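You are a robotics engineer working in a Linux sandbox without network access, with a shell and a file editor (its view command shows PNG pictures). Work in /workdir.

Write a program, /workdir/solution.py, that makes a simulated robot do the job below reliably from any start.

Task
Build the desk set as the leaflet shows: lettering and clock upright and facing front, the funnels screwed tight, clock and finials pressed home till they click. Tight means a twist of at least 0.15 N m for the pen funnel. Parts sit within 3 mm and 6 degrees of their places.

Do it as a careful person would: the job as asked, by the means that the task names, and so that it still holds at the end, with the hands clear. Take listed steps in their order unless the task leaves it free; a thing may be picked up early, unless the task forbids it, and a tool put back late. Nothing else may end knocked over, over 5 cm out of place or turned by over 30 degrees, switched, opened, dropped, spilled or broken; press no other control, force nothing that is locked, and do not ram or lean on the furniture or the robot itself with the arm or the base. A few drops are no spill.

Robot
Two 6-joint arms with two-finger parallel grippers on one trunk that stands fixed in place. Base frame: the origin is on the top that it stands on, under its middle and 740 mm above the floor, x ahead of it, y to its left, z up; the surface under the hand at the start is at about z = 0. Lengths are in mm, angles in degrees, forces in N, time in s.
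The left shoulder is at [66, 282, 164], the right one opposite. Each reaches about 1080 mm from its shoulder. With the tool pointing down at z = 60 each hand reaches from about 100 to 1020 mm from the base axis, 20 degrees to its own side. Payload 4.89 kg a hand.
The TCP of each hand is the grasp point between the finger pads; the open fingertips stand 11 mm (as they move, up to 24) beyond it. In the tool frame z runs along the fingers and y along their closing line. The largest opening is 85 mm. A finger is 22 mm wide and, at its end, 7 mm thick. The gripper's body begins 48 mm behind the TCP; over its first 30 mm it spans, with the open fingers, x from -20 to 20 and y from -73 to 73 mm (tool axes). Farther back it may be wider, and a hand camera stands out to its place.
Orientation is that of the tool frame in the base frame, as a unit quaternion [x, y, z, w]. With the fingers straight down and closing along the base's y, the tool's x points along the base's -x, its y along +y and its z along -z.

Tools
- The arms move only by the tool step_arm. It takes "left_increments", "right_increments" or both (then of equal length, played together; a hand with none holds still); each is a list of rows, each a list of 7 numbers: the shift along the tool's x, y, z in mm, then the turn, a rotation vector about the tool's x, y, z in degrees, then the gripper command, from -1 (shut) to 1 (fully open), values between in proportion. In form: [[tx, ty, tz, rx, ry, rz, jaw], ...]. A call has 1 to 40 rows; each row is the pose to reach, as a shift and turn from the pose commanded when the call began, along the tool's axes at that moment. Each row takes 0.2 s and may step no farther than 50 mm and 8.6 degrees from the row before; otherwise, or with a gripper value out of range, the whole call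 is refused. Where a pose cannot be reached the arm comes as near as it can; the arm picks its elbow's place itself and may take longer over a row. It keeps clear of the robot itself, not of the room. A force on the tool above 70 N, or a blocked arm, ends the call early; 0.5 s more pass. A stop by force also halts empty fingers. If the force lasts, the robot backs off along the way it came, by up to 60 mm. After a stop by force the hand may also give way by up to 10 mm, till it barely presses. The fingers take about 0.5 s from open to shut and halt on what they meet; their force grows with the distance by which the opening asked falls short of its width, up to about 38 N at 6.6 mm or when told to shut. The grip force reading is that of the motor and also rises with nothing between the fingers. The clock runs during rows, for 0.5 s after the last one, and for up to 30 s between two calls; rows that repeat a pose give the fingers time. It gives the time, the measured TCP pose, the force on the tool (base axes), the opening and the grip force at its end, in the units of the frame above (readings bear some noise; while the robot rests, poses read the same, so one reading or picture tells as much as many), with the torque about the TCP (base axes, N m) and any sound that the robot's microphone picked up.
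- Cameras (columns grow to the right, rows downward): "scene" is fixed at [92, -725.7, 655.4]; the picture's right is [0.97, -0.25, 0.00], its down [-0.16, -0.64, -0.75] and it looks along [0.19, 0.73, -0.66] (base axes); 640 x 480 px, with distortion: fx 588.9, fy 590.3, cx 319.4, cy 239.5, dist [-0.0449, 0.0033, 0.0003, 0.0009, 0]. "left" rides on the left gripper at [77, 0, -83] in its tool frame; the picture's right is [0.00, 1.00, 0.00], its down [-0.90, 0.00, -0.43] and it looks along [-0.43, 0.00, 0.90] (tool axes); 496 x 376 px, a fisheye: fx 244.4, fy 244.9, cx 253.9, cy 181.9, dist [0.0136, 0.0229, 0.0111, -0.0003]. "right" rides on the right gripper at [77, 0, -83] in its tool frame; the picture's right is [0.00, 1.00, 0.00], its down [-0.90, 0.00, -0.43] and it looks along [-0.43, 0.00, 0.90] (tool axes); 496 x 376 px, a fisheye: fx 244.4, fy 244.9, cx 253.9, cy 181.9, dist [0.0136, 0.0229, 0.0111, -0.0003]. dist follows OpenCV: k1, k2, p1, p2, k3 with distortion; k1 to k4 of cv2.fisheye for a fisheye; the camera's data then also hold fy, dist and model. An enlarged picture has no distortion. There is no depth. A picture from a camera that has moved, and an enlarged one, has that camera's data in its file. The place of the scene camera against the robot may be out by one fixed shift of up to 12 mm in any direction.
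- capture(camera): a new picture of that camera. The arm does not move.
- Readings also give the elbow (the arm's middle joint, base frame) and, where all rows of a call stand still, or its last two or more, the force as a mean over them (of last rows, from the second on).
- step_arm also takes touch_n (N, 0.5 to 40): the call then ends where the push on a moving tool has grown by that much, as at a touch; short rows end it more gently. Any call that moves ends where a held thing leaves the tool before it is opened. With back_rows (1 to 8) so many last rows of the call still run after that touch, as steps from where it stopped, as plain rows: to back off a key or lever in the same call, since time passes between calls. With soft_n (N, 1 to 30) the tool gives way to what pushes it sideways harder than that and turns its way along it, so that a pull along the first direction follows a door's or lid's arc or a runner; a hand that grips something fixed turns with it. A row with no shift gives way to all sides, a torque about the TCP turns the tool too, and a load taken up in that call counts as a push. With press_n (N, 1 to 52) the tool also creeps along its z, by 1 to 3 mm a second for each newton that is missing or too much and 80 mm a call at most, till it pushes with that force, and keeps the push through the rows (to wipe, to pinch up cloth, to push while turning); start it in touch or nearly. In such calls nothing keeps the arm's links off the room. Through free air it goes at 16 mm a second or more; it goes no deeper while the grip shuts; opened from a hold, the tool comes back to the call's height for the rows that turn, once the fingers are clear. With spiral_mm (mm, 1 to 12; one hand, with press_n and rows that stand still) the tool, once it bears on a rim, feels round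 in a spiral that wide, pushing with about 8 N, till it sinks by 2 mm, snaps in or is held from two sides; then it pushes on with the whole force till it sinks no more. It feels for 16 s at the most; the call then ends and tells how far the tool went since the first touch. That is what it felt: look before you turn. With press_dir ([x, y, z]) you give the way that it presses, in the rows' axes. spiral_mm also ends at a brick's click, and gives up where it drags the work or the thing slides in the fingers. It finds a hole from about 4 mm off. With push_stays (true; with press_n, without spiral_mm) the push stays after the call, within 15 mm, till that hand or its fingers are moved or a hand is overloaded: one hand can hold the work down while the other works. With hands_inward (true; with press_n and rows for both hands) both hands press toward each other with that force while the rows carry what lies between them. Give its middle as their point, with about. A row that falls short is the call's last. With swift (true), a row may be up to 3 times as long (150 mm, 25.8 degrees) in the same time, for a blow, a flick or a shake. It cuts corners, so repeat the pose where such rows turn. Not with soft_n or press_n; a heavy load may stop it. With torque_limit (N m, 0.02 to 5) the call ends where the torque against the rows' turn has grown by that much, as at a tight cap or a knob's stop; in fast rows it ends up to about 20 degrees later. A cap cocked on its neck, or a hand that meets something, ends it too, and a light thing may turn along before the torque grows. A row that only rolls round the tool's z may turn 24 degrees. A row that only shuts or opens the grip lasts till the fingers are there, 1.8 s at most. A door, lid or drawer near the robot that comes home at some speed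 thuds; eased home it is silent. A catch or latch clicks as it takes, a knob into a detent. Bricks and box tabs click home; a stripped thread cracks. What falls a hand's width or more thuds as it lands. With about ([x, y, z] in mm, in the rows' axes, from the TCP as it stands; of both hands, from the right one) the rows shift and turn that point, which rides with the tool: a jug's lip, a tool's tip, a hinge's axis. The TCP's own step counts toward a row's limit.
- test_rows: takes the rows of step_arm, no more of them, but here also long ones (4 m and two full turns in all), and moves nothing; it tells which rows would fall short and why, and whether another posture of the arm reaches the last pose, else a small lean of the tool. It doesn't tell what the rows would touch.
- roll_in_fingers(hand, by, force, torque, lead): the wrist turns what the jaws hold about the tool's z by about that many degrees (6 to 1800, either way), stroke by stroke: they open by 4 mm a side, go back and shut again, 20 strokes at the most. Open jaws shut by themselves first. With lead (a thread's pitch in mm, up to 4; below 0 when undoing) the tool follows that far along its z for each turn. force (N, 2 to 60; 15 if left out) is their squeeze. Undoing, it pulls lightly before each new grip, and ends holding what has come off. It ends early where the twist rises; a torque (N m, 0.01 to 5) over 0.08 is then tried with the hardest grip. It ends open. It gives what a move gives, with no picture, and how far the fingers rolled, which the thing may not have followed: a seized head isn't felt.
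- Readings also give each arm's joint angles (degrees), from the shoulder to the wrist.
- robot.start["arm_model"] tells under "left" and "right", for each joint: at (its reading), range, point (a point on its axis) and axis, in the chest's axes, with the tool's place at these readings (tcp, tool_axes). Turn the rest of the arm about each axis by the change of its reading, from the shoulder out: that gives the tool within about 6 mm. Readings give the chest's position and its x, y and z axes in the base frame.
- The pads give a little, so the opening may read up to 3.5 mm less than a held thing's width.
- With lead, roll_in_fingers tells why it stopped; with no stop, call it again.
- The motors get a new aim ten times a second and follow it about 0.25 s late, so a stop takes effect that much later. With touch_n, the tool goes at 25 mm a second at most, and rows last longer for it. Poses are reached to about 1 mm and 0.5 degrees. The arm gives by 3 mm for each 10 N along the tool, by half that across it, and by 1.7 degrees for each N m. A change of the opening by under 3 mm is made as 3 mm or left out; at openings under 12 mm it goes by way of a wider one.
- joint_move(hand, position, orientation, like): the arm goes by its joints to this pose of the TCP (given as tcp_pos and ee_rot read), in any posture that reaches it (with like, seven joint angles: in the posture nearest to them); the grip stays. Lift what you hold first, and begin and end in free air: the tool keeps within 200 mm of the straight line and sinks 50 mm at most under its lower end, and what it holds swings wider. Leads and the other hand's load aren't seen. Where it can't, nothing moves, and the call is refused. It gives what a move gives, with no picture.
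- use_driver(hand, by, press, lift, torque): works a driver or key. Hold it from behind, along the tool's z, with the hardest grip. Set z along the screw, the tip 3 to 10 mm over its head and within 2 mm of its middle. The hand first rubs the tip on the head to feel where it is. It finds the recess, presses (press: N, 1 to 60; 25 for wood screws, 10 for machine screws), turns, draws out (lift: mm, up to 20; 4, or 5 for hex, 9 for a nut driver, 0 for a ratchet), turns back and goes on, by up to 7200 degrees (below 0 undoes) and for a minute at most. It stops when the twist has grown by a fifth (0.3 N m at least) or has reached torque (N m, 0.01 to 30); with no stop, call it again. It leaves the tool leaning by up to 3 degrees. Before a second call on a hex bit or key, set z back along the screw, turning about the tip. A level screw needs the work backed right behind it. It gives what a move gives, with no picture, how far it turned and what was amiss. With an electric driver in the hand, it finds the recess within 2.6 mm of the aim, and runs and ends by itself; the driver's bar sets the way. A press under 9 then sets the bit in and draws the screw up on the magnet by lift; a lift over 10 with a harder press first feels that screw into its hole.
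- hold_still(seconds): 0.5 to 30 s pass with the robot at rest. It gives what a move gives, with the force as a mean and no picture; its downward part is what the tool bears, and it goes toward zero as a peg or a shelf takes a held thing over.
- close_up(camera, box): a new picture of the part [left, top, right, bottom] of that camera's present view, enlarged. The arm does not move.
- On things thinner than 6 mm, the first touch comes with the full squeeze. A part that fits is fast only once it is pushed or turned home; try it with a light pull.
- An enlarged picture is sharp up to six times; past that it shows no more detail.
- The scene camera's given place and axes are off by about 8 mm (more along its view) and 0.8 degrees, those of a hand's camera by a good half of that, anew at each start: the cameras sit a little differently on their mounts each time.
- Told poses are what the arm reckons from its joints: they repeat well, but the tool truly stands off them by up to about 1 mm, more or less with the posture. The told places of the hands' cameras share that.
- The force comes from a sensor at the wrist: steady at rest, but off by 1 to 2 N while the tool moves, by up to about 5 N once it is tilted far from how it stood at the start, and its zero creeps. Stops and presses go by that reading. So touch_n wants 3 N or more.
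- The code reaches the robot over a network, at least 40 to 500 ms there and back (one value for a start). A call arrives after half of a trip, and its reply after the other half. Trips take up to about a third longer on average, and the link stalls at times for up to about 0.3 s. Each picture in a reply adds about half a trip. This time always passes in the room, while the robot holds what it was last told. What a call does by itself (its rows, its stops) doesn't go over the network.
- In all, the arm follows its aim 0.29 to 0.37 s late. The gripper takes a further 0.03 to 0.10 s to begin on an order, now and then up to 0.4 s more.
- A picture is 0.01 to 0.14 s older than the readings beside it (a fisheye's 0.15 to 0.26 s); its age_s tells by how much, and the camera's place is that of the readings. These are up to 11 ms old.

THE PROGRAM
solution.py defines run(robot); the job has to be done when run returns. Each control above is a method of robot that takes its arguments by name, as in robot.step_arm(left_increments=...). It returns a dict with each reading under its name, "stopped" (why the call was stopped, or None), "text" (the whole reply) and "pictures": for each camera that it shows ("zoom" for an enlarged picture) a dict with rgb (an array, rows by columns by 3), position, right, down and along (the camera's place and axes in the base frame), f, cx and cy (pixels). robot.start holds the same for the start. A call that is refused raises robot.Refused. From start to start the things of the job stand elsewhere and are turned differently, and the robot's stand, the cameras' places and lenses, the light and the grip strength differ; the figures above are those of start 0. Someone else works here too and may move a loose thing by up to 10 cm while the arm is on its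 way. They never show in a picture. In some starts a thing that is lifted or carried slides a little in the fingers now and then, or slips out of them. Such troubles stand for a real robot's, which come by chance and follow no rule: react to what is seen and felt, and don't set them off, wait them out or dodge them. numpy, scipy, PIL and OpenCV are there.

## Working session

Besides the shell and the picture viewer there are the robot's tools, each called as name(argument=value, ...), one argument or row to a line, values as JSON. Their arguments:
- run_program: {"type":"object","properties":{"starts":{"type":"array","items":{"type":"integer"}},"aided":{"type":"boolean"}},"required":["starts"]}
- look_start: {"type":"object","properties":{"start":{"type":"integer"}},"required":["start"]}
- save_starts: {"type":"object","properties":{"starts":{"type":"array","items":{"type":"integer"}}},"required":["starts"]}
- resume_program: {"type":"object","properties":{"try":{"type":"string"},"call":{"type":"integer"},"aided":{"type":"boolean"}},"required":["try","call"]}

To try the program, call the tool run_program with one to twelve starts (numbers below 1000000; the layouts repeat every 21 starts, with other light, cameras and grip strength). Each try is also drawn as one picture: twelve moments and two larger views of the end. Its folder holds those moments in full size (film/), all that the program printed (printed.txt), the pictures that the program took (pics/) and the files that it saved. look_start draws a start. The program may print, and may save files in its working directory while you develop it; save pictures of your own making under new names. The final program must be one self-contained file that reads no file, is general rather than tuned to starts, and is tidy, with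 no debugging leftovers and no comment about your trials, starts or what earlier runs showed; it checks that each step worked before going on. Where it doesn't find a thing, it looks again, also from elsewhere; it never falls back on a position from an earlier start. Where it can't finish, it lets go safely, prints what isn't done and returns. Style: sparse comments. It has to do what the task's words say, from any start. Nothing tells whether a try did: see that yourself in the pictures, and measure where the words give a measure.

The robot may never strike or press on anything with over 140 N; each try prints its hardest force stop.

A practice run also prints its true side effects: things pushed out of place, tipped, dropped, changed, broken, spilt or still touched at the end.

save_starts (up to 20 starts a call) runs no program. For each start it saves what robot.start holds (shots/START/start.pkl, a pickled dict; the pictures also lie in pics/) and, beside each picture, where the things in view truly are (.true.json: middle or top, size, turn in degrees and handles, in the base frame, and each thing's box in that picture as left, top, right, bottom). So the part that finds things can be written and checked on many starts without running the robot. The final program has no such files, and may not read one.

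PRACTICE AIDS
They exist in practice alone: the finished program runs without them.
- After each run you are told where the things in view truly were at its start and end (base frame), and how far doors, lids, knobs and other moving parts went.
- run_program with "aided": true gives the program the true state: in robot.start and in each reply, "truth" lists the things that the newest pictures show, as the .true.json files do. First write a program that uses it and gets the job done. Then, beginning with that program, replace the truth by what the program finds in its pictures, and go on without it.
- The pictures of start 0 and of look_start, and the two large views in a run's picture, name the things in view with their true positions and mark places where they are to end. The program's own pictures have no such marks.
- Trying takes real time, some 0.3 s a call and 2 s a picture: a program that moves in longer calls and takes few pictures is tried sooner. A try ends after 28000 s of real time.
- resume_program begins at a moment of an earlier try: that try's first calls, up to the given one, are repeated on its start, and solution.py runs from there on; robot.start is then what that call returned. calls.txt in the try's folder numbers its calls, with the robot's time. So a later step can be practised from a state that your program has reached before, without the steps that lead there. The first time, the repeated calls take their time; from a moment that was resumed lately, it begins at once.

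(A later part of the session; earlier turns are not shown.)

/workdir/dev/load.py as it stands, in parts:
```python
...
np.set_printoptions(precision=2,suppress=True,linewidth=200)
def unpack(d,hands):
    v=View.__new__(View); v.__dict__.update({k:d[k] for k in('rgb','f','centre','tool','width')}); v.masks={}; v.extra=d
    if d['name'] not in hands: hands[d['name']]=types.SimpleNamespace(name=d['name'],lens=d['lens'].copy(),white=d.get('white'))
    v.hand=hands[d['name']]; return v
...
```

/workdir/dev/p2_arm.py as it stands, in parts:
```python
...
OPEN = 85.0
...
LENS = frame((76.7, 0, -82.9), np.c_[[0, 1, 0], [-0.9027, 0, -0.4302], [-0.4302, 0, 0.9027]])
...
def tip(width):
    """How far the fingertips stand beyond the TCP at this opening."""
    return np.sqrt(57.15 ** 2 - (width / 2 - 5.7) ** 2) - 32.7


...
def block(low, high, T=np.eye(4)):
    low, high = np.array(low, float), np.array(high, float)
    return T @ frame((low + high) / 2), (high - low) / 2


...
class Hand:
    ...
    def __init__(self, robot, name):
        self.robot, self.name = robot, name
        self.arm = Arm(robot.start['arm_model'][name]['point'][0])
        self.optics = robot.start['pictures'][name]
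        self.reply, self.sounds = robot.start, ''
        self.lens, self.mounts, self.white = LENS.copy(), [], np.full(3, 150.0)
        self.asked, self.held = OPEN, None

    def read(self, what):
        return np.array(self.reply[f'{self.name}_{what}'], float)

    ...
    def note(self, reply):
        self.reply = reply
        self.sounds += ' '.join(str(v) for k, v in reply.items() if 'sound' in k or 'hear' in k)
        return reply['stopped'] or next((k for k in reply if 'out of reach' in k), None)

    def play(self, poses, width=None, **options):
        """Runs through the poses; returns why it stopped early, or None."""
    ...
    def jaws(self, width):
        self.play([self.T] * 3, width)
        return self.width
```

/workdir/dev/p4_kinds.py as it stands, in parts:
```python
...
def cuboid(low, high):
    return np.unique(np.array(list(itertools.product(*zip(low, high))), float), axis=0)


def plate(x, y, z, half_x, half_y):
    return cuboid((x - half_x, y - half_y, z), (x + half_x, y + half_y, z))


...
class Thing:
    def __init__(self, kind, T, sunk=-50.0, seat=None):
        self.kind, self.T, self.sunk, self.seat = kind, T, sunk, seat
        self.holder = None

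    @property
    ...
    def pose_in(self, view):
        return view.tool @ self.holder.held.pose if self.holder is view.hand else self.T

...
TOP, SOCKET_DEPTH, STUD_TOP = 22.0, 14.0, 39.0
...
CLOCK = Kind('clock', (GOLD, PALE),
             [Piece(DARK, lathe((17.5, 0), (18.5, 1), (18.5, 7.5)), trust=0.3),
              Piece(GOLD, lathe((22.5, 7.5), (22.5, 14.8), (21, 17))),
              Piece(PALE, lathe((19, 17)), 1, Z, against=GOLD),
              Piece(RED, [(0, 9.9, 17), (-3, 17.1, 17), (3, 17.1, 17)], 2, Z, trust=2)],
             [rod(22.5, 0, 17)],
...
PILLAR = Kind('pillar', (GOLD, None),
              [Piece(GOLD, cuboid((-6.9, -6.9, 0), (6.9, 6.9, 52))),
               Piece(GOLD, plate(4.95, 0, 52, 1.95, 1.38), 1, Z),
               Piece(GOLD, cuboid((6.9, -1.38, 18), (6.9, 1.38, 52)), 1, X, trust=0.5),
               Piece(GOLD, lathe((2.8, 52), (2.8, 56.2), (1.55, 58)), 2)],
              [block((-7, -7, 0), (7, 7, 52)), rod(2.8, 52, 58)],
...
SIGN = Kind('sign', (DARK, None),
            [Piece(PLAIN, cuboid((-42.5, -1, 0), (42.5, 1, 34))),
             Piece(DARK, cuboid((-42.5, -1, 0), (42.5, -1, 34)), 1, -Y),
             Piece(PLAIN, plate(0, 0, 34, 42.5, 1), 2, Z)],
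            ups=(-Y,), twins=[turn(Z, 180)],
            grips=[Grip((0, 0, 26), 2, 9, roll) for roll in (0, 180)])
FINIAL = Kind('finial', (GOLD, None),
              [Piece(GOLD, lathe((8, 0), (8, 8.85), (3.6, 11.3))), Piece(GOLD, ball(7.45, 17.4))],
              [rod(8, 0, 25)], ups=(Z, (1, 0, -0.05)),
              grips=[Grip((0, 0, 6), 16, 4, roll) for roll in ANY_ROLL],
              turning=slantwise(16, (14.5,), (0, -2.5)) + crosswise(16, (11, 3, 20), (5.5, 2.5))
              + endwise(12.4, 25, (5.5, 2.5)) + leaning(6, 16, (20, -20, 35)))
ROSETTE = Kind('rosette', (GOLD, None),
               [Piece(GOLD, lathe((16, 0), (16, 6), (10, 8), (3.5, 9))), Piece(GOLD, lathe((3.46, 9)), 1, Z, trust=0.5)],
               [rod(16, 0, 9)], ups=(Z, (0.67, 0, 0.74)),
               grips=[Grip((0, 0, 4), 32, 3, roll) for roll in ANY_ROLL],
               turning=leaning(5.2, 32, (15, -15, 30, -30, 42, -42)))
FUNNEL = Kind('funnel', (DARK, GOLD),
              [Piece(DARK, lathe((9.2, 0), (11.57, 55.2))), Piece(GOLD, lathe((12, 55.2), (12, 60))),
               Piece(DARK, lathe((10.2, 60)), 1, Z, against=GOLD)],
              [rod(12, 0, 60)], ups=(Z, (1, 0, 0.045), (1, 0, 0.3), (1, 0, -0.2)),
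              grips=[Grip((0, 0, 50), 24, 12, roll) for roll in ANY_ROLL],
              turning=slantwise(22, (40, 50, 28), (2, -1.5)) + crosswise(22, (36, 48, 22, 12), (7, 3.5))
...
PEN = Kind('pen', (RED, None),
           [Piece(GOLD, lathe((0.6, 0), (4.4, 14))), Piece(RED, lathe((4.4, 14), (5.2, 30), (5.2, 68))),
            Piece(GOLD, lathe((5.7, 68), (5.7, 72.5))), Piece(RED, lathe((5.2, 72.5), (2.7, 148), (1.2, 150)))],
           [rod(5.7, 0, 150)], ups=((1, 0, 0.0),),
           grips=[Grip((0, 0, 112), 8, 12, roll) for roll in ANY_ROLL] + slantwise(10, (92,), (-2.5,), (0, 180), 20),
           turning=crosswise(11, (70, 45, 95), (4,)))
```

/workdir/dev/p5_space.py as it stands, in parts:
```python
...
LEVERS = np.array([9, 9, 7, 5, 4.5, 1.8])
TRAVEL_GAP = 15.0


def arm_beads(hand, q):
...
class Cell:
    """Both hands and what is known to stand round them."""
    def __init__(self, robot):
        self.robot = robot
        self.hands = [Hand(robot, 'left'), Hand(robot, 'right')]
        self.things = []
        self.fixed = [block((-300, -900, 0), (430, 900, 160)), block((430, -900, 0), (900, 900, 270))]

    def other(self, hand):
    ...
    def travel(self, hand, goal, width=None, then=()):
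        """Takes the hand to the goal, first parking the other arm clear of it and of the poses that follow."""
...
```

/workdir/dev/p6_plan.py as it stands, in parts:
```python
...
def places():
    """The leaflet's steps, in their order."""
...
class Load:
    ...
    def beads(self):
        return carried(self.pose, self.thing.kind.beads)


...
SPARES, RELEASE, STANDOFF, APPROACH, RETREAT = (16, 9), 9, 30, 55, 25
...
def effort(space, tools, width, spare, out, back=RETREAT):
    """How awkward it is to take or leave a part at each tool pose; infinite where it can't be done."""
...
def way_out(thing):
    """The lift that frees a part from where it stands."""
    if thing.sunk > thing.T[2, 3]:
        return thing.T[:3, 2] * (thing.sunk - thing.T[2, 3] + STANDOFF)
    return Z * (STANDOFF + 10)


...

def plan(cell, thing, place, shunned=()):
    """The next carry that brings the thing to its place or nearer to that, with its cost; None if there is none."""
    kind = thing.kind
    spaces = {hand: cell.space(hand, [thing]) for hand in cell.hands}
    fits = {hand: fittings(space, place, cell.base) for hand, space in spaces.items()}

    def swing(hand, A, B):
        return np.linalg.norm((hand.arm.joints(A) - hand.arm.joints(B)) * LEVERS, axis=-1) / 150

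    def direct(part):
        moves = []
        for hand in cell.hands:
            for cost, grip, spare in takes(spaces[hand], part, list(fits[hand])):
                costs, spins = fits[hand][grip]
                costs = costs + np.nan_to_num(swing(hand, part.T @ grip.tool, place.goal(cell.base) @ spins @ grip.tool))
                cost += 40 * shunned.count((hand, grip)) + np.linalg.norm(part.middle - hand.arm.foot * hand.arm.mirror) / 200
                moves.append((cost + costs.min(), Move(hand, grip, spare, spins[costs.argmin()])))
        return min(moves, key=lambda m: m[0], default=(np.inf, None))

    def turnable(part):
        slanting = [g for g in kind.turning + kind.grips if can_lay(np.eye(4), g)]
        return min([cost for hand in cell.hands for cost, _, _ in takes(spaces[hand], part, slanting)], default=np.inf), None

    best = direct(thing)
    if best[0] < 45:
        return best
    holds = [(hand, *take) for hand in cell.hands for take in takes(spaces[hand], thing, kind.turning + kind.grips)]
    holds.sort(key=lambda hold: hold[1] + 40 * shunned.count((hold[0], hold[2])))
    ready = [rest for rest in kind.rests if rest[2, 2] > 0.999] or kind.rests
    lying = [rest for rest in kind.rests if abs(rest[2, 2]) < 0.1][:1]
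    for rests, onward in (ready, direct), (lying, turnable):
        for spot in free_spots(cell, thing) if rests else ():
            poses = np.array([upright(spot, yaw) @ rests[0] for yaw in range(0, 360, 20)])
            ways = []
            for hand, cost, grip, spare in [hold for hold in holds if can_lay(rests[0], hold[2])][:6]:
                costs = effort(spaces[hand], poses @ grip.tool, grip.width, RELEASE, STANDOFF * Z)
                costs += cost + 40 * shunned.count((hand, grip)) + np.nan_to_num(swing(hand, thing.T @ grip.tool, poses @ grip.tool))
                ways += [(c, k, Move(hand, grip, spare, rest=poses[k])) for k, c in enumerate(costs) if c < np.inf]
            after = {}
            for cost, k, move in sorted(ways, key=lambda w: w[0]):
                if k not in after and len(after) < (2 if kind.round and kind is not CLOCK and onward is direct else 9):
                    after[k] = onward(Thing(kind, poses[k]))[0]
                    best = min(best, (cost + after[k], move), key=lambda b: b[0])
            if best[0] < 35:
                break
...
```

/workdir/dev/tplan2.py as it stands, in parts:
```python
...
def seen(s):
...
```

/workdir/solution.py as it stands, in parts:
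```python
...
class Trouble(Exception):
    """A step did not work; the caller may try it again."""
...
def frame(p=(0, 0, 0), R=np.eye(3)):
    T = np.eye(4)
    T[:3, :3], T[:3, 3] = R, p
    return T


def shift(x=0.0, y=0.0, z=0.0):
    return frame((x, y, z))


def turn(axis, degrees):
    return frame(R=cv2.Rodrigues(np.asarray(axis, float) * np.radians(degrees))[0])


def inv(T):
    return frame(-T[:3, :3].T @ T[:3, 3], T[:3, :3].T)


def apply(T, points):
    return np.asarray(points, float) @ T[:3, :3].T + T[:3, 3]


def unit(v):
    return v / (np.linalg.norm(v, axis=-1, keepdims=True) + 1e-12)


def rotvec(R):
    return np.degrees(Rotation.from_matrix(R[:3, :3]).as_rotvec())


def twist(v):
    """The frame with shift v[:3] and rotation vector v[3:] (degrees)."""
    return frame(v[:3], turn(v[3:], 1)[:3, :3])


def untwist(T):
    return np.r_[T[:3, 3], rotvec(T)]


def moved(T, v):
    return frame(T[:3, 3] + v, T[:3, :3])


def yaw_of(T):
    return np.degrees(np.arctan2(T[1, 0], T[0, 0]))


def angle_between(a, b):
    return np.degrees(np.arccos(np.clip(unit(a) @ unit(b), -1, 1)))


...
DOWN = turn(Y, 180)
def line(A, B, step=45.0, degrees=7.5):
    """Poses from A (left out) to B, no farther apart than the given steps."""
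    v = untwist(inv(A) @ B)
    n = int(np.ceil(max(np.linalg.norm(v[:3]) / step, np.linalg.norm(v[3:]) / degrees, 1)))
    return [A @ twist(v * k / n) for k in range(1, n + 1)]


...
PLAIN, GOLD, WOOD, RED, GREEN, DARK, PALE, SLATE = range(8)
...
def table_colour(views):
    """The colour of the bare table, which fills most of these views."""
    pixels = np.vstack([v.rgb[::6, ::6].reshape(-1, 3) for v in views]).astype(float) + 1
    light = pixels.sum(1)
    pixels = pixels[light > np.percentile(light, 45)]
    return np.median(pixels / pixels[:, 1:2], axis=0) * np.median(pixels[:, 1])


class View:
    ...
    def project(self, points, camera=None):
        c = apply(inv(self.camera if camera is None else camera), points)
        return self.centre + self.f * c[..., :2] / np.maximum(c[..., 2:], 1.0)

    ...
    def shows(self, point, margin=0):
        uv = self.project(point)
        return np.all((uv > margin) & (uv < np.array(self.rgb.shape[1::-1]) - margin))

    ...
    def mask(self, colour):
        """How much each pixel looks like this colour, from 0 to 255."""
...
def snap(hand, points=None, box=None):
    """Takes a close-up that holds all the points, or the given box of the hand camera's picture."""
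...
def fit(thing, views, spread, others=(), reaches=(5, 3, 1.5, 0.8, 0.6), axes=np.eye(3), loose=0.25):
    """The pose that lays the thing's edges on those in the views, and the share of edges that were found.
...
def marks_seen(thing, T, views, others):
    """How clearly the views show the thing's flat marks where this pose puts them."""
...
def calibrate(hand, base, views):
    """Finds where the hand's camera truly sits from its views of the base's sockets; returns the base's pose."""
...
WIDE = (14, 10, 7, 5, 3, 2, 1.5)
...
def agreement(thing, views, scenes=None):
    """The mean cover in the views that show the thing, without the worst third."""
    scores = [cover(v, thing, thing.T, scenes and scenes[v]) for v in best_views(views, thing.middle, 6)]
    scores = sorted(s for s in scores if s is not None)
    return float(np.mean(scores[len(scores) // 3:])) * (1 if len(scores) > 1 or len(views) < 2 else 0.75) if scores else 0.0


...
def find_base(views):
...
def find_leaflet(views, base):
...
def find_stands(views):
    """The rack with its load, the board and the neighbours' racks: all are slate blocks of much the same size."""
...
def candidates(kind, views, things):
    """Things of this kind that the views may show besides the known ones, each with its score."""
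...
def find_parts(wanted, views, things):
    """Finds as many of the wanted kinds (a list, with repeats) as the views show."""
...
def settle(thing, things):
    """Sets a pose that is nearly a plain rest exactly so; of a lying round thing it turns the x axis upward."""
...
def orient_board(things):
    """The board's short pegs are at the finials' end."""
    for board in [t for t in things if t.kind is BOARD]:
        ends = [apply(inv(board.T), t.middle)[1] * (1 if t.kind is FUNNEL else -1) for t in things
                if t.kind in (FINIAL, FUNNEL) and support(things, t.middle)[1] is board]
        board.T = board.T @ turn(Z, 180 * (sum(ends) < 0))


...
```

```bash
cd /workdir && cat > dev/p7_work.py <<'E'


# ---------------------------------------------------------------- looking round

SURVEY = [((440, 260, 340), 0), ((330, 40, 340), 0), ((190, 150, 340), 10)]
WIDER_SURVEY = [((480, 440, 380), 0), ((470, 60, 380), -10), ((300, 300, 360), 15), ((210, 40, 380), 25)]
TILES = [(20, 15, 220, 215), (153, 15, 353, 215), (285, 15, 485, 215)]
FINE = (3, 2, 1.2, 0.8, 0.6)


def extent(thing, margin, T=None):
    return apply(thing.T if T is None else T, cuboid(thing.kind.low - margin, thing.kind.high + margin))


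def tour(cell, stops):
    views = []
    for hand, side in zip(cell.hands, (1, -1)):
        taken = []
        for (x, y, z), tilt in stops:
            try:
                cell.travel(hand, shift(x, side * y, z) @ turn(Y, tilt) @ DOWN, OPEN)
            except Trouble:
                continue
            taken += [snap(hand, box=box) for box in TILES]
        if hand.white is None and taken:
            hand.white = table_colour(taken)
        views += taken
    return views


def vantage(cell, hand, point, tool, aside, rise=60):
    """Takes the hand, turned as near to this tool pose as it can be, to see the point from so far aside of straight on."""
    options = sorted(itertools.product((0, 35, 80, 130), (0, 25, -25, 55, -55, 90, -90, 135, -135, 180), (0, 20, -20)),
                     key=lambda o: o[0] + abs(o[1]) + 6 * abs(o[2]))
    poses = np.array([frame(point) @ turn(Z, yaw) @ frame(R=tool[:3, :3]) @ turn(Y, lean) @ shift(aside - 77, 0, -rise - more)
                      for more, yaw, lean in options])
    width, load = (hand.held.width, hand.held.beads()) if hand.held else (OPEN, None)
    slack = cell.space(hand).slack(poses, width, load)
    for pose in poses[slack > 6][:3]:
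        try:
            return cell.travel(hand, pose, None if hand.held else OPEN)
        except Trouble:
            continue
    raise Trouble(f'the {hand.name} hand finds no place to look from')


def calibrate_lenses(cell):
    middle, area = apply(cell.base.T, (0, 0, TOP)), plate(0, 2, TOP, 64, 50)
    for hand in cell.hands:
        facing = np.degrees(np.arctan2(*(middle - hand.arm.foot * hand.arm.mirror)[1::-1]))
        views, space = [], cell.space(hand)
        shots = [(-130, 0, 0), (-45, 0, 60), (45, 0, -60), (130, 0, 0), (0, 20, 0), (0, -15, 0),
                 (-85, 0, 0), (85, 0, 0), (0, 0, 0), (-40, -20, 0), (40, -20, 0), (180, 0, 0), (180, 20, 0)]
        for k, (yaw, tilt, side) in enumerate(shots):
            R = turn(Z, facing + yaw) @ turn(Y, tilt) @ DOWN
            ray = apply(R, (-0.15, side / 250, 1))
            pose = moved(R, middle + ray * 260 / ray[2] - apply(R, LENS[:3, 3]))
            if len(views) < 6 and space.slack(pose, OPEN) > 0:
                try:
                    cell.travel(hand, pose, OPEN)
                except Trouble:
                    continue
                views.append(snap(hand, apply(cell.base.T, area)))
        cell.base.T = calibrate(hand, cell.base, views)
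        log('lens', hand.name, len(views), untwist(inv(LENS) @ hand.lens), cell.base.T[:3, 3], yaw_of(cell.base.T))  # dbg


def survey(cell, steps):
    """Finds the base, the stands and every part that is not fitted yet."""
    views = tour(cell, SURVEY)
    for stops in (WIDER_SURVEY, None):
        base = find_base(views)
        if base:
            first, before = cell.base is None, cell.base.T if cell.base else base.T
            cell.base = base
            if first:
                cell.things = [base]
                calibrate_lenses(cell)
            fitted = [step.thing for step in steps if step.thing]
            for thing in fitted:
                thing.T, thing.seat = base.T @ inv(before) @ thing.T, base
            wanted = [step.kind for step in steps if not step.thing]
            leaflet, things = find_leaflet(views, base), [base, *fitted]
            for thing in find_stands(views):
                if thing.kind.fixture or thing.kind in wanted:
                    things.append(thing)
                    wanted = without(wanted, thing.kind)
            things += [leaflet] if leaflet else []
            for thing in find_parts(wanted, views, things):
                things.append(thing)
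                wanted = without(wanted, thing.kind)
            orient_board(things)
            cell.things, cell.fixed = things, [] if leaflet else UNSEEN[1:]
            log('found', [(t.kind.name, *t.middle.round().astype(int).tolist()) for t in things], 'missing', [k.name for k in wanted])  # dbg
            if leaflet and not wanted:
                return
        if stops:
            views += tour(cell, stops)
    if not cell.base:
        raise Trouble('the base is nowhere to be seen')


def without(kinds, kind):
    return [k for i, k in enumerate(kinds) if k is not kind or kind in kinds[:i]]


class Lost(Trouble):
    """A thing is not where it was seen."""


def leeway(thing, settled):
    if thing.sunk > thing.T[2, 3]:
        lean = 3 if thing.kind is PEN else 0.7
        return 2, 2, 0.4, lean, lean, 2
    return (2, 2, 0.4, 0.2, 0.2, 4) if settled else (3, 3, 2, 6, 6, 10)


def identify(thing, views, things):
    """Turns a part of symmetrical outline so that its marks match the views; returns whether that is certain."""
    if thing.kind is CLOCK:
        def red(T):
            spots = [(v, v.project(apply(T, [(0, 13, 17), (-1, 15.5, 17), (1, 15.5, 17)]))) for v in views if v.shows(thing.middle)]
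            return max(cv2.remap(v.mask(RED), np.float32(uv[None]), None, cv2.INTER_LINEAR).mean() for v, uv in spots)

        thing.T = max((thing.T @ turn(Z, a) for a in range(0, 360, 3)), key=red)
        return red(thing.T) > 120
    if len(thing.kind.twins) < 2:
        return True
    scores = [marks_seen(thing, thing.T @ twin, views, things) for twin in thing.kind.twins]
    log('  marks', np.round(scores, 2))  # dbg
    thing.T = thing.T @ thing.kind.twins[int(np.argmax(scores))]
    second, best = sorted(scores)[-2:]
    return best - second > 1.0


def examine(cell, hand, thing, tool):
    """Looks closely at a loose part and corrects its pose; returns the views."""
    kind, others = thing.kind, [t for t in cell.things if t is not thing]
    top = np.r_[thing.middle[:2], extent(thing, 0)[:, 2].max()]
    yaw = yaw_of(thing.T) + 90 if kind is SIGN else np.degrees(np.arctan2(-tool[0, 1], tool[1, 1]))
    views = []

    def look(turned, aside):
        vantage(cell, hand, top, turn(Z, yaw + turned) @ DOWN, aside)
        views.append(snap(hand, extent(thing, 12)))
        keep(views[-1], f'{kind.name}', [thing])  # dbg

    def worth(guess):
        guess.T, share = fit(guess, views, np.array(leeway(guess, False)) * (2, 2, 1, 1, 1, 1), others, (7, 5) + FINE)
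        return share * (1 if kind is SIGN else min(1, 0.3 + agreement(guess, views))), guess

    look(0, 0)
    look(0, 77)
    guesses = [worth(Thing(kind, thing.T, thing.sunk))]
    if thing.sunk < 0 and (guesses[0][0] < 0.7 or kind.round and abs(thing.T[2, 2]) < 0.95):
        found = sorted(candidates(kind, views, others), key=lambda c: -c[0])[:3]
        guesses += [worth(guess) for _, guess in found if np.linalg.norm(guess.middle - thing.middle) < 25]
    score, guess = max(guesses, key=lambda g: g[0])
    log('  examined', kind.name, hand.name, [round(g[0], 2) for g in guesses], guess.middle - thing.middle)  # dbg
    if score < 0.4:
        raise Lost(f'the {kind.name} is not where it was')
    thing.T = guess.T
    for turned in (180, 90, 270, None):
        if identify(thing, views, others) or turned is None or kind is PILLAR and abs(thing.T[2, 2]) < 0.5:
            break
        look(turned, 100)
    thing.settled = thing.sunk < 0 and settle(thing, others)
    thing.T, share = fit(thing, views, leeway(thing, thing.settled), others, FINE)
    log('  at', thing.middle, 'axis', thing.T[:3, 2], 'yaw %.1f' % yaw_of(thing.T), 'share %.2f' % share, thing.settled)  # dbg
    return views


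# ---------------------------------------------------------------- taking and putting

def feel(hand, goal, touch=6.0, pace=2.0, fast=0.0):
    """Goes straight to the goal, the first mm of it faster, and stops at a touch; returns how much of the way is left."""
    way = goal[:3, 3] - hand.T[:3, 3]
    fast = np.clip(fast, 0, np.linalg.norm(way) - pace)
    middle = moved(goal, unit(way) * fast - way)
    why = hand.play((line(hand.T, middle, 5.0, 2) if fast > 0 else []) + line(middle, goal, pace, 2), touch_n=touch)
    left = (goal[:3, 3] - hand.T[:3, 3]) @ unit(way)
    log('  feel', why, 'left %.2f' % left, 'off', untwist(inv(goal) @ hand.T), 'F', hand.read('force'), hand.sounds)  # dbg
    return left


def let_go(hand, width, back=RETREAT):
    if hand.held:
        thing = hand.held.thing
        thing.T, thing.holder, hand.held = hand.T @ hand.held.pose, None, None
    hand.jaws(min(width, OPEN))
    hand.move(hand.T @ shift(z=-back), step=15)


def take(cell, move, thing, views):
    hand, grip, kind = move.hand, move.grip, thing.kind
    points = apply(inv(grip.tool), kind.points)
    inside = tip(grip.width) - min(points[np.abs(points[:, 0]) < 30, 2], default=0)
    back = max(inside + 15, 40)
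    cell.travel(hand, thing.T @ grip.tool @ shift(z=-back), grip.width + move.spare, [thing.T @ grip.tool])
    views = views + [snap(hand, extent(thing, 6))]
    keep(views[-1], f'{kind.name} pre', [thing])  # dbg
    if fit(thing, views[-1:], leeway(thing, thing.settled), cell.things, FINE)[1] < (0.2 if kind is SIGN else 0.35):
        raise Lost(f'the {kind.name} has moved')
    before = thing.T  # dbg
    thing.T, share = fit(thing, views, leeway(thing, thing.settled), cell.things, FINE)
    log('  pre-grasp', untwist(inv(before) @ thing.T), 'share %.2f' % share)  # dbg
    goal = thing.T @ grip.tool
    hand.move(goal @ shift(z=-inside - 4), step=15)
    if feel(hand, goal, fast=inside - 2) > 1.5:
        hand.move(goal @ shift(z=-back), step=15)
        raise Trouble(f'a finger met something at the {kind.name}')
    width = hand.jaws(0)
    log('  width', width, hand.read('grasp_force'), 'F', hand.read('force'))  # dbg
    if not grip.width - 4.5 < width < grip.width + 2.5:
        let_go(hand, grip.width + move.spare, back)
        raise Lost(f'the fingers did not close on the {kind.name}')
    pose = inv(hand.T) @ thing.T
    hand.held, thing.holder = Load(thing, squared(pose, grip), grip.width), hand
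    out = way_out(thing)
    why = hand.move(moved(hand.T, out), step=8)
    thing.sunk, thing.seat = -50.0, None
    if why:
        raise Trouble(f'lifting the {kind.name}: {why}')


def squared(pose, grip):
    """The part's pose in the hand once the pads have centred it and turned it parallel to them."""
    error = untwist(pose @ grip.tool)
    return twist(error * [1, 0, 1, 0, 1, 0]) @ inv(grip.tool)


def check_load(cell, hand, view, z_known=False):
    """Corrects the pose of the held part, which may have slid."""
    load, kind = hand.held, hand.held.thing.kind
    thing, axes = load.thing, view.tool[:3, :3]
    thing.T = view.tool @ load.pose
    if kind is SIGN:
        return
    spread = (3, 0.2, 0.2, 0.5, 3, 0.5) if z_known else (0.4, 0.2, 3, 0.5, 3, 0.5)
    T, share = fit(thing, [view], spread, (), FINE, axes)
    if share < 0.6:
        T, share = max((T, share), fit(thing, [view], np.array(spread) * 3, (), WIDE + FINE, axes), key=lambda f: f[1])
    log('  load', np.r_[axes.T @ (apply(T, kind.middle) - thing.middle), rotvec(inv(view.tool) @ T @ inv(load.pose))], 'share %.2f' % share, hand.width)  # dbg
    if share < 0.3:
        raise Trouble(f'the {kind.name} is not held as it should be')
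    thing.T, load.pose = T, inv(view.tool) @ T


def lay_down(cell, move, thing):
    hand = move.hand
    goal = move.rest @ inv(hand.held.pose)
    cell.travel(hand, moved(goal, STANDOFF * Z), None, [goal])
    view = snap(hand, np.vstack([extent(thing, 8, hand.T @ hand.held.pose), extent(thing, 0, move.rest)]))
    check_load(cell, hand, view)
    keep(view, f'{thing.kind.name} lay', [thing])  # dbg
    goal = move.rest @ inv(hand.held.pose)
    hand.move(moved(goal, 8 * Z), step=10)
    left = feel(hand, moved(goal, -0.6 * Z), 4.0)
    let_go(hand, move.grip.width + RELEASE)
    thing.T = moved(thing.T, Z * (move.rest[2, 3] - thing.T[2, 3]))


def refit_seat(cell, place, views):
    """Corrects the pose of what the part goes into."""
    for seat in [host.thing for host in place.hosts] or [cell.base]:
        spread = (2, 2, 0.4, 0.05, 0.05, 0.5) if seat is cell.base else (1.5, 1.5, 0.4, 0.7, 0.7, 1.5)
        T, share = fit(seat, views, spread, cell.things, (5,) + FINE)
        log('  seat', seat.kind.name, untwist(inv(seat.T) @ T), 'share %.2f' % share)  # dbg
        if share < 0.35:
            raise Lost(f'the {seat.kind.name} is not where it was')
        if seat is cell.base:
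            for thing in cell.things:
                thing.T = T @ inv(seat.T) @ thing.T if thing.seat is seat else thing.T
        seat.T = T


def bring(cell, move, thing, place):
    """Carries the part to just before its place and measures both; returns the tool pose that seats it, and the way in."""
    hand, way = move.hand, cell.base.T[:3, :3] @ place.way

    def seated():
        return place.goal(cell.base) @ move.spin @ inv(hand.held.pose)

    mouth = place.goal(cell.base)[:3, 3] - place.depth * way
    area = mouth + cuboid(*np.outer((-1, 1), (thing.kind.radius * 0.6 + 14,) * 2 + (12,)))
    area = np.vstack([area] + [extent(host.thing, 3) for host in place.hosts])
    bottom = apply(hand.held.pose, thing.kind.points)[:, 2].max()
    vantage(cell, hand, mouth, seated(), 5, bottom + 35)
    views = [snap(hand, area)]
    keep(views[-1], f'{thing.kind.name} seat', cell.things)  # dbg
    refit_seat(cell, place, views)
    cell.travel(hand, moved(seated(), -way * place.standoff), None, [seated()])
    views.append(snap(hand, np.vstack([area, extent(thing, 5, hand.T @ hand.held.pose)])))
    check_load(cell, hand, views[-1])
    refit_seat(cell, place, views)
    keep(views[-1], f'{thing.kind.name} near', cell.things)  # dbg
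    return seated(), way


def enter(hand, place, goal, way, beyond=0.7):
    """Slides the part in; returns how far it stays short of its seat."""
    for gap in (6, 3):
        hand.move(moved(goal, -way * (place.depth + gap)), step=8)
        log('  above', untwist(inv(moved(goal, -way * (place.depth + gap))) @ hand.T))  # dbg
    return feel(hand, moved(goal, way * beyond), 6.0, 1.5) - beyond


def verify(cell, hand, place):
    thing = place.thing
    view = snap(hand, extent(thing, 10))
    goal = place.goal(cell.base)
    thing.T, share = fit(thing, [view], (1, 1, 2, 2, 2, 3), cell.things, FINE)
    keep(view, f'{thing.kind.name} done', cell.things)  # dbg
    log('  verify', thing.T[:3, 3] - goal[:3, 3], 'tilt %.1f' % angle_between(thing.T[:3, 2], goal[:3, 2]), 'share %.2f' % share)  # dbg


def pinch_clock(cell, place):
    case = place.hosts[0].thing
    tools = np.array([case.T @ shift(0, -4.75, 60) @ turn(Z, roll) @ turn(Y, tilt) @ DOWN @ shift(z=8 - tip(32))
                      for tilt in (0, 25, -25) for roll in (0, 180)])
    costs = [(cost + k // 2 * 5, hand, tool) for hand in cell.hands
             for k, (cost, tool) in enumerate(zip(effort(cell.space(hand, [case, place.thing]), tools, 32, 24, 50 * Z, APPROACH), tools))]
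    cost, hand, tool = min(costs, key=lambda c: c[0] + 10 * (c[1].T[2, 3] > 300))
    cell.travel(hand, tool @ shift(z=-55), 56, [tool])
    view = snap(hand, extent(case, 15))
    keep(view, 'pinch', cell.things)  # dbg
    feel(hand, tool, pace=5)
    for width in (42, 38, 35, 32, 0):
        log('  pinch', hand.jaws(width), hand.read('grasp_force'), hand.read('force'), hand.sounds)  # dbg
    let_go(hand, 48, 50)
    return hand


def fit_part(cell, move, thing, place):
    hand, kind = move.hand, thing.kind
    goal, way = bring(cell, move, thing, place)
    hand.sounds = ''
    short = enter(hand, place, goal, way, 0.7 if kind in (CLOCK, FINIAL, FUNNEL, ROSETTE) else 6)
    if kind is FINIAL:
        for n in (15, 30):
            why = hand.play([hand.T] * 6, press_n=n)
            log('  press', why, untwist(inv(goal) @ hand.T), hand.read('force'), hand.sounds, hand.reply['text'][-300:])  # dbg
    if kind is FUNNEL:
        why = hand.play([hand.T @ turn(Z, a) for a in range(5, 91, 5)], press_n=5)
        log('  start', why, untwist(inv(goal) @ hand.T), hand.read('force'), hand.read('wrist_torque'))  # dbg
        for _ in range(3):
            hand.note(cell.robot.roll_in_fingers(hand=hand.name, by=1800, force=30, torque=0.25, lead=1.0))
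            log('  roll', untwist(inv(goal) @ hand.T), {k: v for k, v in hand.reply.items() if not k.startswith(('left_', 'right_', 'chest', 'text', 'truth'))})  # dbg
            if hand.reply['stopped']:
                break
    let_go(hand, move.grip.width + RELEASE)
    thing.sunk, thing.seat, place.thing = place.sunk, cell.base, thing
    if kind is CLOCK:
        hand = pinch_clock(cell, place)
        thing.T = place.goal(cell.base)
    verify(cell, hand, place)


def step(cell, place):
    loose = [t for t in cell.things if t.kind is place.kind and t.seat is not cell.base]
    thing = None
    for _ in range(5):
        (cost, move), thing = min(((plan(cell, t, place), t) for t in ([thing] if thing else loose)), key=lambda p: p[0][0])
        views = []
        for _ in range(2):
            hand = move.hand if move else cell.hands[int(thing.middle[1] < 0)]
            if views and views[0].hand is hand:
                break
            views = examine(cell, hand, thing, thing.T @ move.grip.tool if move else DOWN)
            cost, move = plan(cell, thing, place, prefer=hand)
        if not move:
            raise Trouble(f'there is no way to take the {thing.kind.name}')
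        log(place.kind.name, move.hand.name, 'cost %.0f' % cost, 'tilt %.0f' % angle_between(-move.grip.tool[:3, 2], Z), 'to', 'place' if move.rest is None else move.rest[:3, 3])  # dbg
        take(cell, move, thing, views)
        if move.rest is None:
            return fit_part(cell, move, thing, place)
        lay_down(cell, move, thing)


def run(robot):
    cell, steps = Cell(robot), places()
    for hand in cell.hands:
        hand.move(moved(hand.T, Z * max(0, 340 - hand.T[2, 3])))
    try:  # dbg
        survey(cell, steps)
        for place in steps:
            step(cell, place)
    finally:  # dbg
        pickle.dump(SAVED, open('x.pkl', 'wb'))  # dbg
E
cat > dev/p0_dbg.py <<'E'
import pickle, time  # dbg
import numpy as np  # dbg
np.set_printoptions(precision=2, suppress=True, linewidth=200)  # dbg
SAVED, CLOCKS = {}, []  # dbg
def log(*a): print('%4.0f' % CLOCKS[-1] if CLOCKS else '', *a)  # dbg
def keep(v, name, things=()):  # dbg
    import cv2  # dbg
    SAVED['%03d %s' % (len(SAVED), name)] = dict(png=cv2.imencode('.png', v.rgb)[1], f=v.f, centre=v.centre, tool=v.tool, width=v.width, name=v.hand.name, lens=v.hand.lens, white=v.hand.white,  # dbg
        things=[(t.kind.name, t.pose_in(v).copy(), t.sunk, t.holder is v.hand) for t in things])  # dbg
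E
python3 - <<'E'
p='dev/p2_arm.py'; s=open(p).read()
s=s.replace("LENS.copy(), [], np.full(3, 150.0)","LENS.copy(), [], None")
s=s.replace("        self.reply = reply\n","        self.reply = reply\n        CLOCKS.append(reply['t'])  # dbg\n        for k in set(reply) - set(self.robot.start) - {'stopped'}: log('    reply', k, str(reply[k])[:150])  # dbg\n")
open(p,'w').write(s)
p='dev/p5_space.py'; s=open(p).read()
s=s.replace('''        self.things = []
        self.fixed = [block((-300, -900, 0), (430, 900, 160)), block((430, -900, 0), (900, 900, 270))]
''','''        self.base, self.things, self.fixed = None, [], UNSEEN
''').replace("TRAVEL_GAP = 15.0\n","TRAVEL_GAP = 15.0\nUNSEEN = [block((-300, -900, 0), (430, 900, 160)), block((430, -900, 0), (900, 900, 270))]\n")
open(p,'w').write(s)
p='dev/p4_kinds.py'; s=open(p).read()
s=s.replace("        self.holder = None\n","        self.holder, self.settled = None, False\n")
open(p,'w').write(s)
p='dev/p6_plan.py'; s=open(p).read()
s=s.replace("def plan(cell, thing, place, shunned=()):","def plan(cell, thing, place, shunned=(), prefer=None):")
s=s.replace('''    def direct(part):''','''    def dislike(hand, grip):
        return 40 * shunned.count((hand, grip)) + 12 * (prefer not in (None, hand))

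    def direct(part):''')
s=s.replace("cost += 40 * shunned.count((hand, grip)) + np.linalg.norm","cost += dislike(hand, grip) * (part is thing) + np.linalg.norm")
s=s.replace("hold[1] + 40 * shunned.count((hold[0], hold[2]))","hold[1] + dislike(hold[0], hold[2])").replace("cost + 40 * shunned.count((hand, grip)) + np.nan","cost + dislike(hand, grip) + np.nan")
open(p,'w').write(s)
p='dev/load.py'; s=open(p).read()
s=s.replace("def unpack(d,hands):\n","def unpack(d,hands):\n    if 'png' in d: d['rgb']=cv2.imdecode(d.pop('png'),1)\n")
open(p,'w').write(s)
E
cat > dev/build.sh <<'E'
#!/bin/bash
# -f: final build without the debugging lines
cd /workdir/dev
if [ "$1" = "-f" ]; then cat p[1-9]_*.py | grep -v '# dbg$' > ../solution.py; else cat p[0-9]_*.py "$@" > ../solution.py; fi
python3 -c "import ast;ast.parse(open('/workdir/solution.py').read())"
E
dev/build.sh
```

```text
(no output)
```

run_program(
  starts=[3],
)

```text
start 3: the program crashed; ended at 520 s after 287 calls; force stops 0; side effects: none; picture: runs/015_start3/film.png
truly, at the start (base frame, mm): marble base middle [135.0, -31.0, 20.0], turned 86.0 degrees; brass rosette middle [448.0, -121.0, 5.0], turned 38.0 degrees; desk pen middle [350.0, 237.0, 81.0], turned -98.0 degrees; slotted pillar middle [202.0, 260.0, 51.0], turned -98.0 degrees; brass rosette middle [265.0, -367.0, 5.0], turned 14.0 degrees; desk pen middle [344.0, 183.0, 81.0], turned -98.0 degrees; slotted pillar middle [194.0, 204.0, 51.0], turned 172.0 degrees; engraved sign middle [272.0, 222.0, 41.0], turned -98.0 degrees; clock case middle [271.0, 67.0, 11.0], turned 5.0 degrees; pen funnel middle [384.0, -207.0, 42.0], turned -90.0 degrees; ball finial middle [259.0, -210.0, 19.0], turned 22.0 degrees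; pen funnel middle [384.0, -263.0, 42.0], turned -90.0 degrees; ball finial middle [244.0, -263.0, 25.0], turned -90.0 degrees; clock insert middle [386.0, 68.0, 9.0], turned 61.0 degrees; desk set leaflet middle [614.0, 36.0, 133.0], turned -93.0 degrees; trim board middle [314.0, -235.0, 11.0], turned -90.0 degrees
truly, at the end (base frame, mm): marble base middle [135.0, -31.0, 20.0], turned 86.0 degrees; brass rosette middle [448.0, -121.0, 5.0], turned 38.0 degrees; desk pen middle [350.0, 237.0, 81.0], turned -98.0 degrees; slotted pillar middle [172.0, 12.0, 39.0], turned -94.0 degrees; brass rosette middle [265.0, -367.0, 5.0], turned 14.0 degrees; desk pen middle [344.0, 185.0, 81.0], turned -98.0 degrees; slotted pillar middle [167.0, -79.0, 39.0], turned -4.0 degrees; engraved sign middle [259.0, -28.0, 1.0], turned 83.0 degrees; clock case middle [110.0, -30.0, 56.0], turned 86.0 degrees; pen funnel middle [391.0, -208.0, 42.0], turned -91.0 degrees; ball finial middle [267.0, -221.0, 19.0], turned -4.0 degrees; pen funnel middle [390.0, -264.0, 42.0], turned -91.0 degrees; ball finial middle [220.0, 10.0, 7.0], turned 89.0 degrees; clock insert middle [169.0, -31.0, 31.0], turned 73.0 degrees; trim board middle [321.0, -234.0, 11.0], turned -91.0 degrees; pen barrel middle [239.0, -469.0, 49.0], turned -90.0 degrees
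1.42  6.39  0.07 -0.35 -0.19] [-3.   5.1 29.8]  
right_grasp_force: 0.1
right_joint angles: [94.8, -38.2, 0.0, 100.1, 62.0, 89.8, -0.3]
right_elbow: [75.2, -682.0, 497.9]
left joints allow a turn about the tool's z of: [110.0, -230.0]
chest position: [-0.2, -0.1, 164.1]
chest axes: [[1.0, 0.0, 0.0002], [0.0, 1.0, -0.0001], [-0.0002, 0.0001, 1.0]]
 502     reply left joints allow a turn about the tool's z of [110.0, -230.0]
 502     reply right_mean force [0.06, 0.09, 0.31]
 502     reply left_mean force [-0.44, -0.31, 0.41]
 503     reply left joints allow a turn about the tool's z of [110.0, -230.0]
 503   verify [ 1.41  0.09 -7.4 ] tilt 0.4 share 0.00
 507     reply left joints allow a turn about the tool's z of [160.0, -180.0]
 508     reply left joints allow a turn about the tool's z of [160.0, -180.0]
 508   examined finial left [0.99, 1.0, 1.0, 1.0] [0.23 0.88 0.54]
 508   at [ 258.78 -210.78   19.21] axis [-0.31  0.95 -0.05] yaw 108.3 share 1.00 True
 508 finial left cost 71 tilt 55 to [286. -82.   0.]
 512     reply left joints allow a turn about the tool's z of [160.0, -180.0]
 512   pre-grasp [-1.1   0.4  -0.   -0.04 -0.23  0.  ] share 1.00
 514     reply left joints allow a turn about the tool's z of [160.0, -180.0]
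 515     reply left joints allow a turn about the tool's z of [160.0, -180.0]
 515   feel None left 1.47 off [-0.37 -0.17 -1.46 -0.22  0.3   0.14] F [-2.3  2.5  2.4] 
 517     reply left joints allow a turn about the tool's z of [160.0, -180.0]
 517     reply right_mean force [0.02, 0.07, 0.3]
 517     reply left_mean force [-1.9, 1.31, 0.07]
 517   width 0.0 20.3 F [-1.9  1.2 -0.8]
 518     reply left joints allow a turn about the tool's z of [160.0, -180.0]
 518     reply right_mean force [0.04, 0.09, 0.32]
 518     reply left_mean force [-2.03, 0.56, 1.28]
 520     reply left joints allow a turn about the tool's z of [160.0, -180.0]
Traceback (most recent call last):
  File "solution.py", line 1784, in run
    step(cell, place)
    ~~~~^^^^^^^^^^^^^
  File "solution.py", line 1771, in step
    take(cell, move, thing, views)
    ~~~~^^^^^^^^^^^^^^^^^^^^^^^^^^
  File "solution.py", line 1613, in take
    raise Lost(f'the fingers did not close on the {kind.name}')
<run_path>.Lost: the fingers did not close on the finial
```

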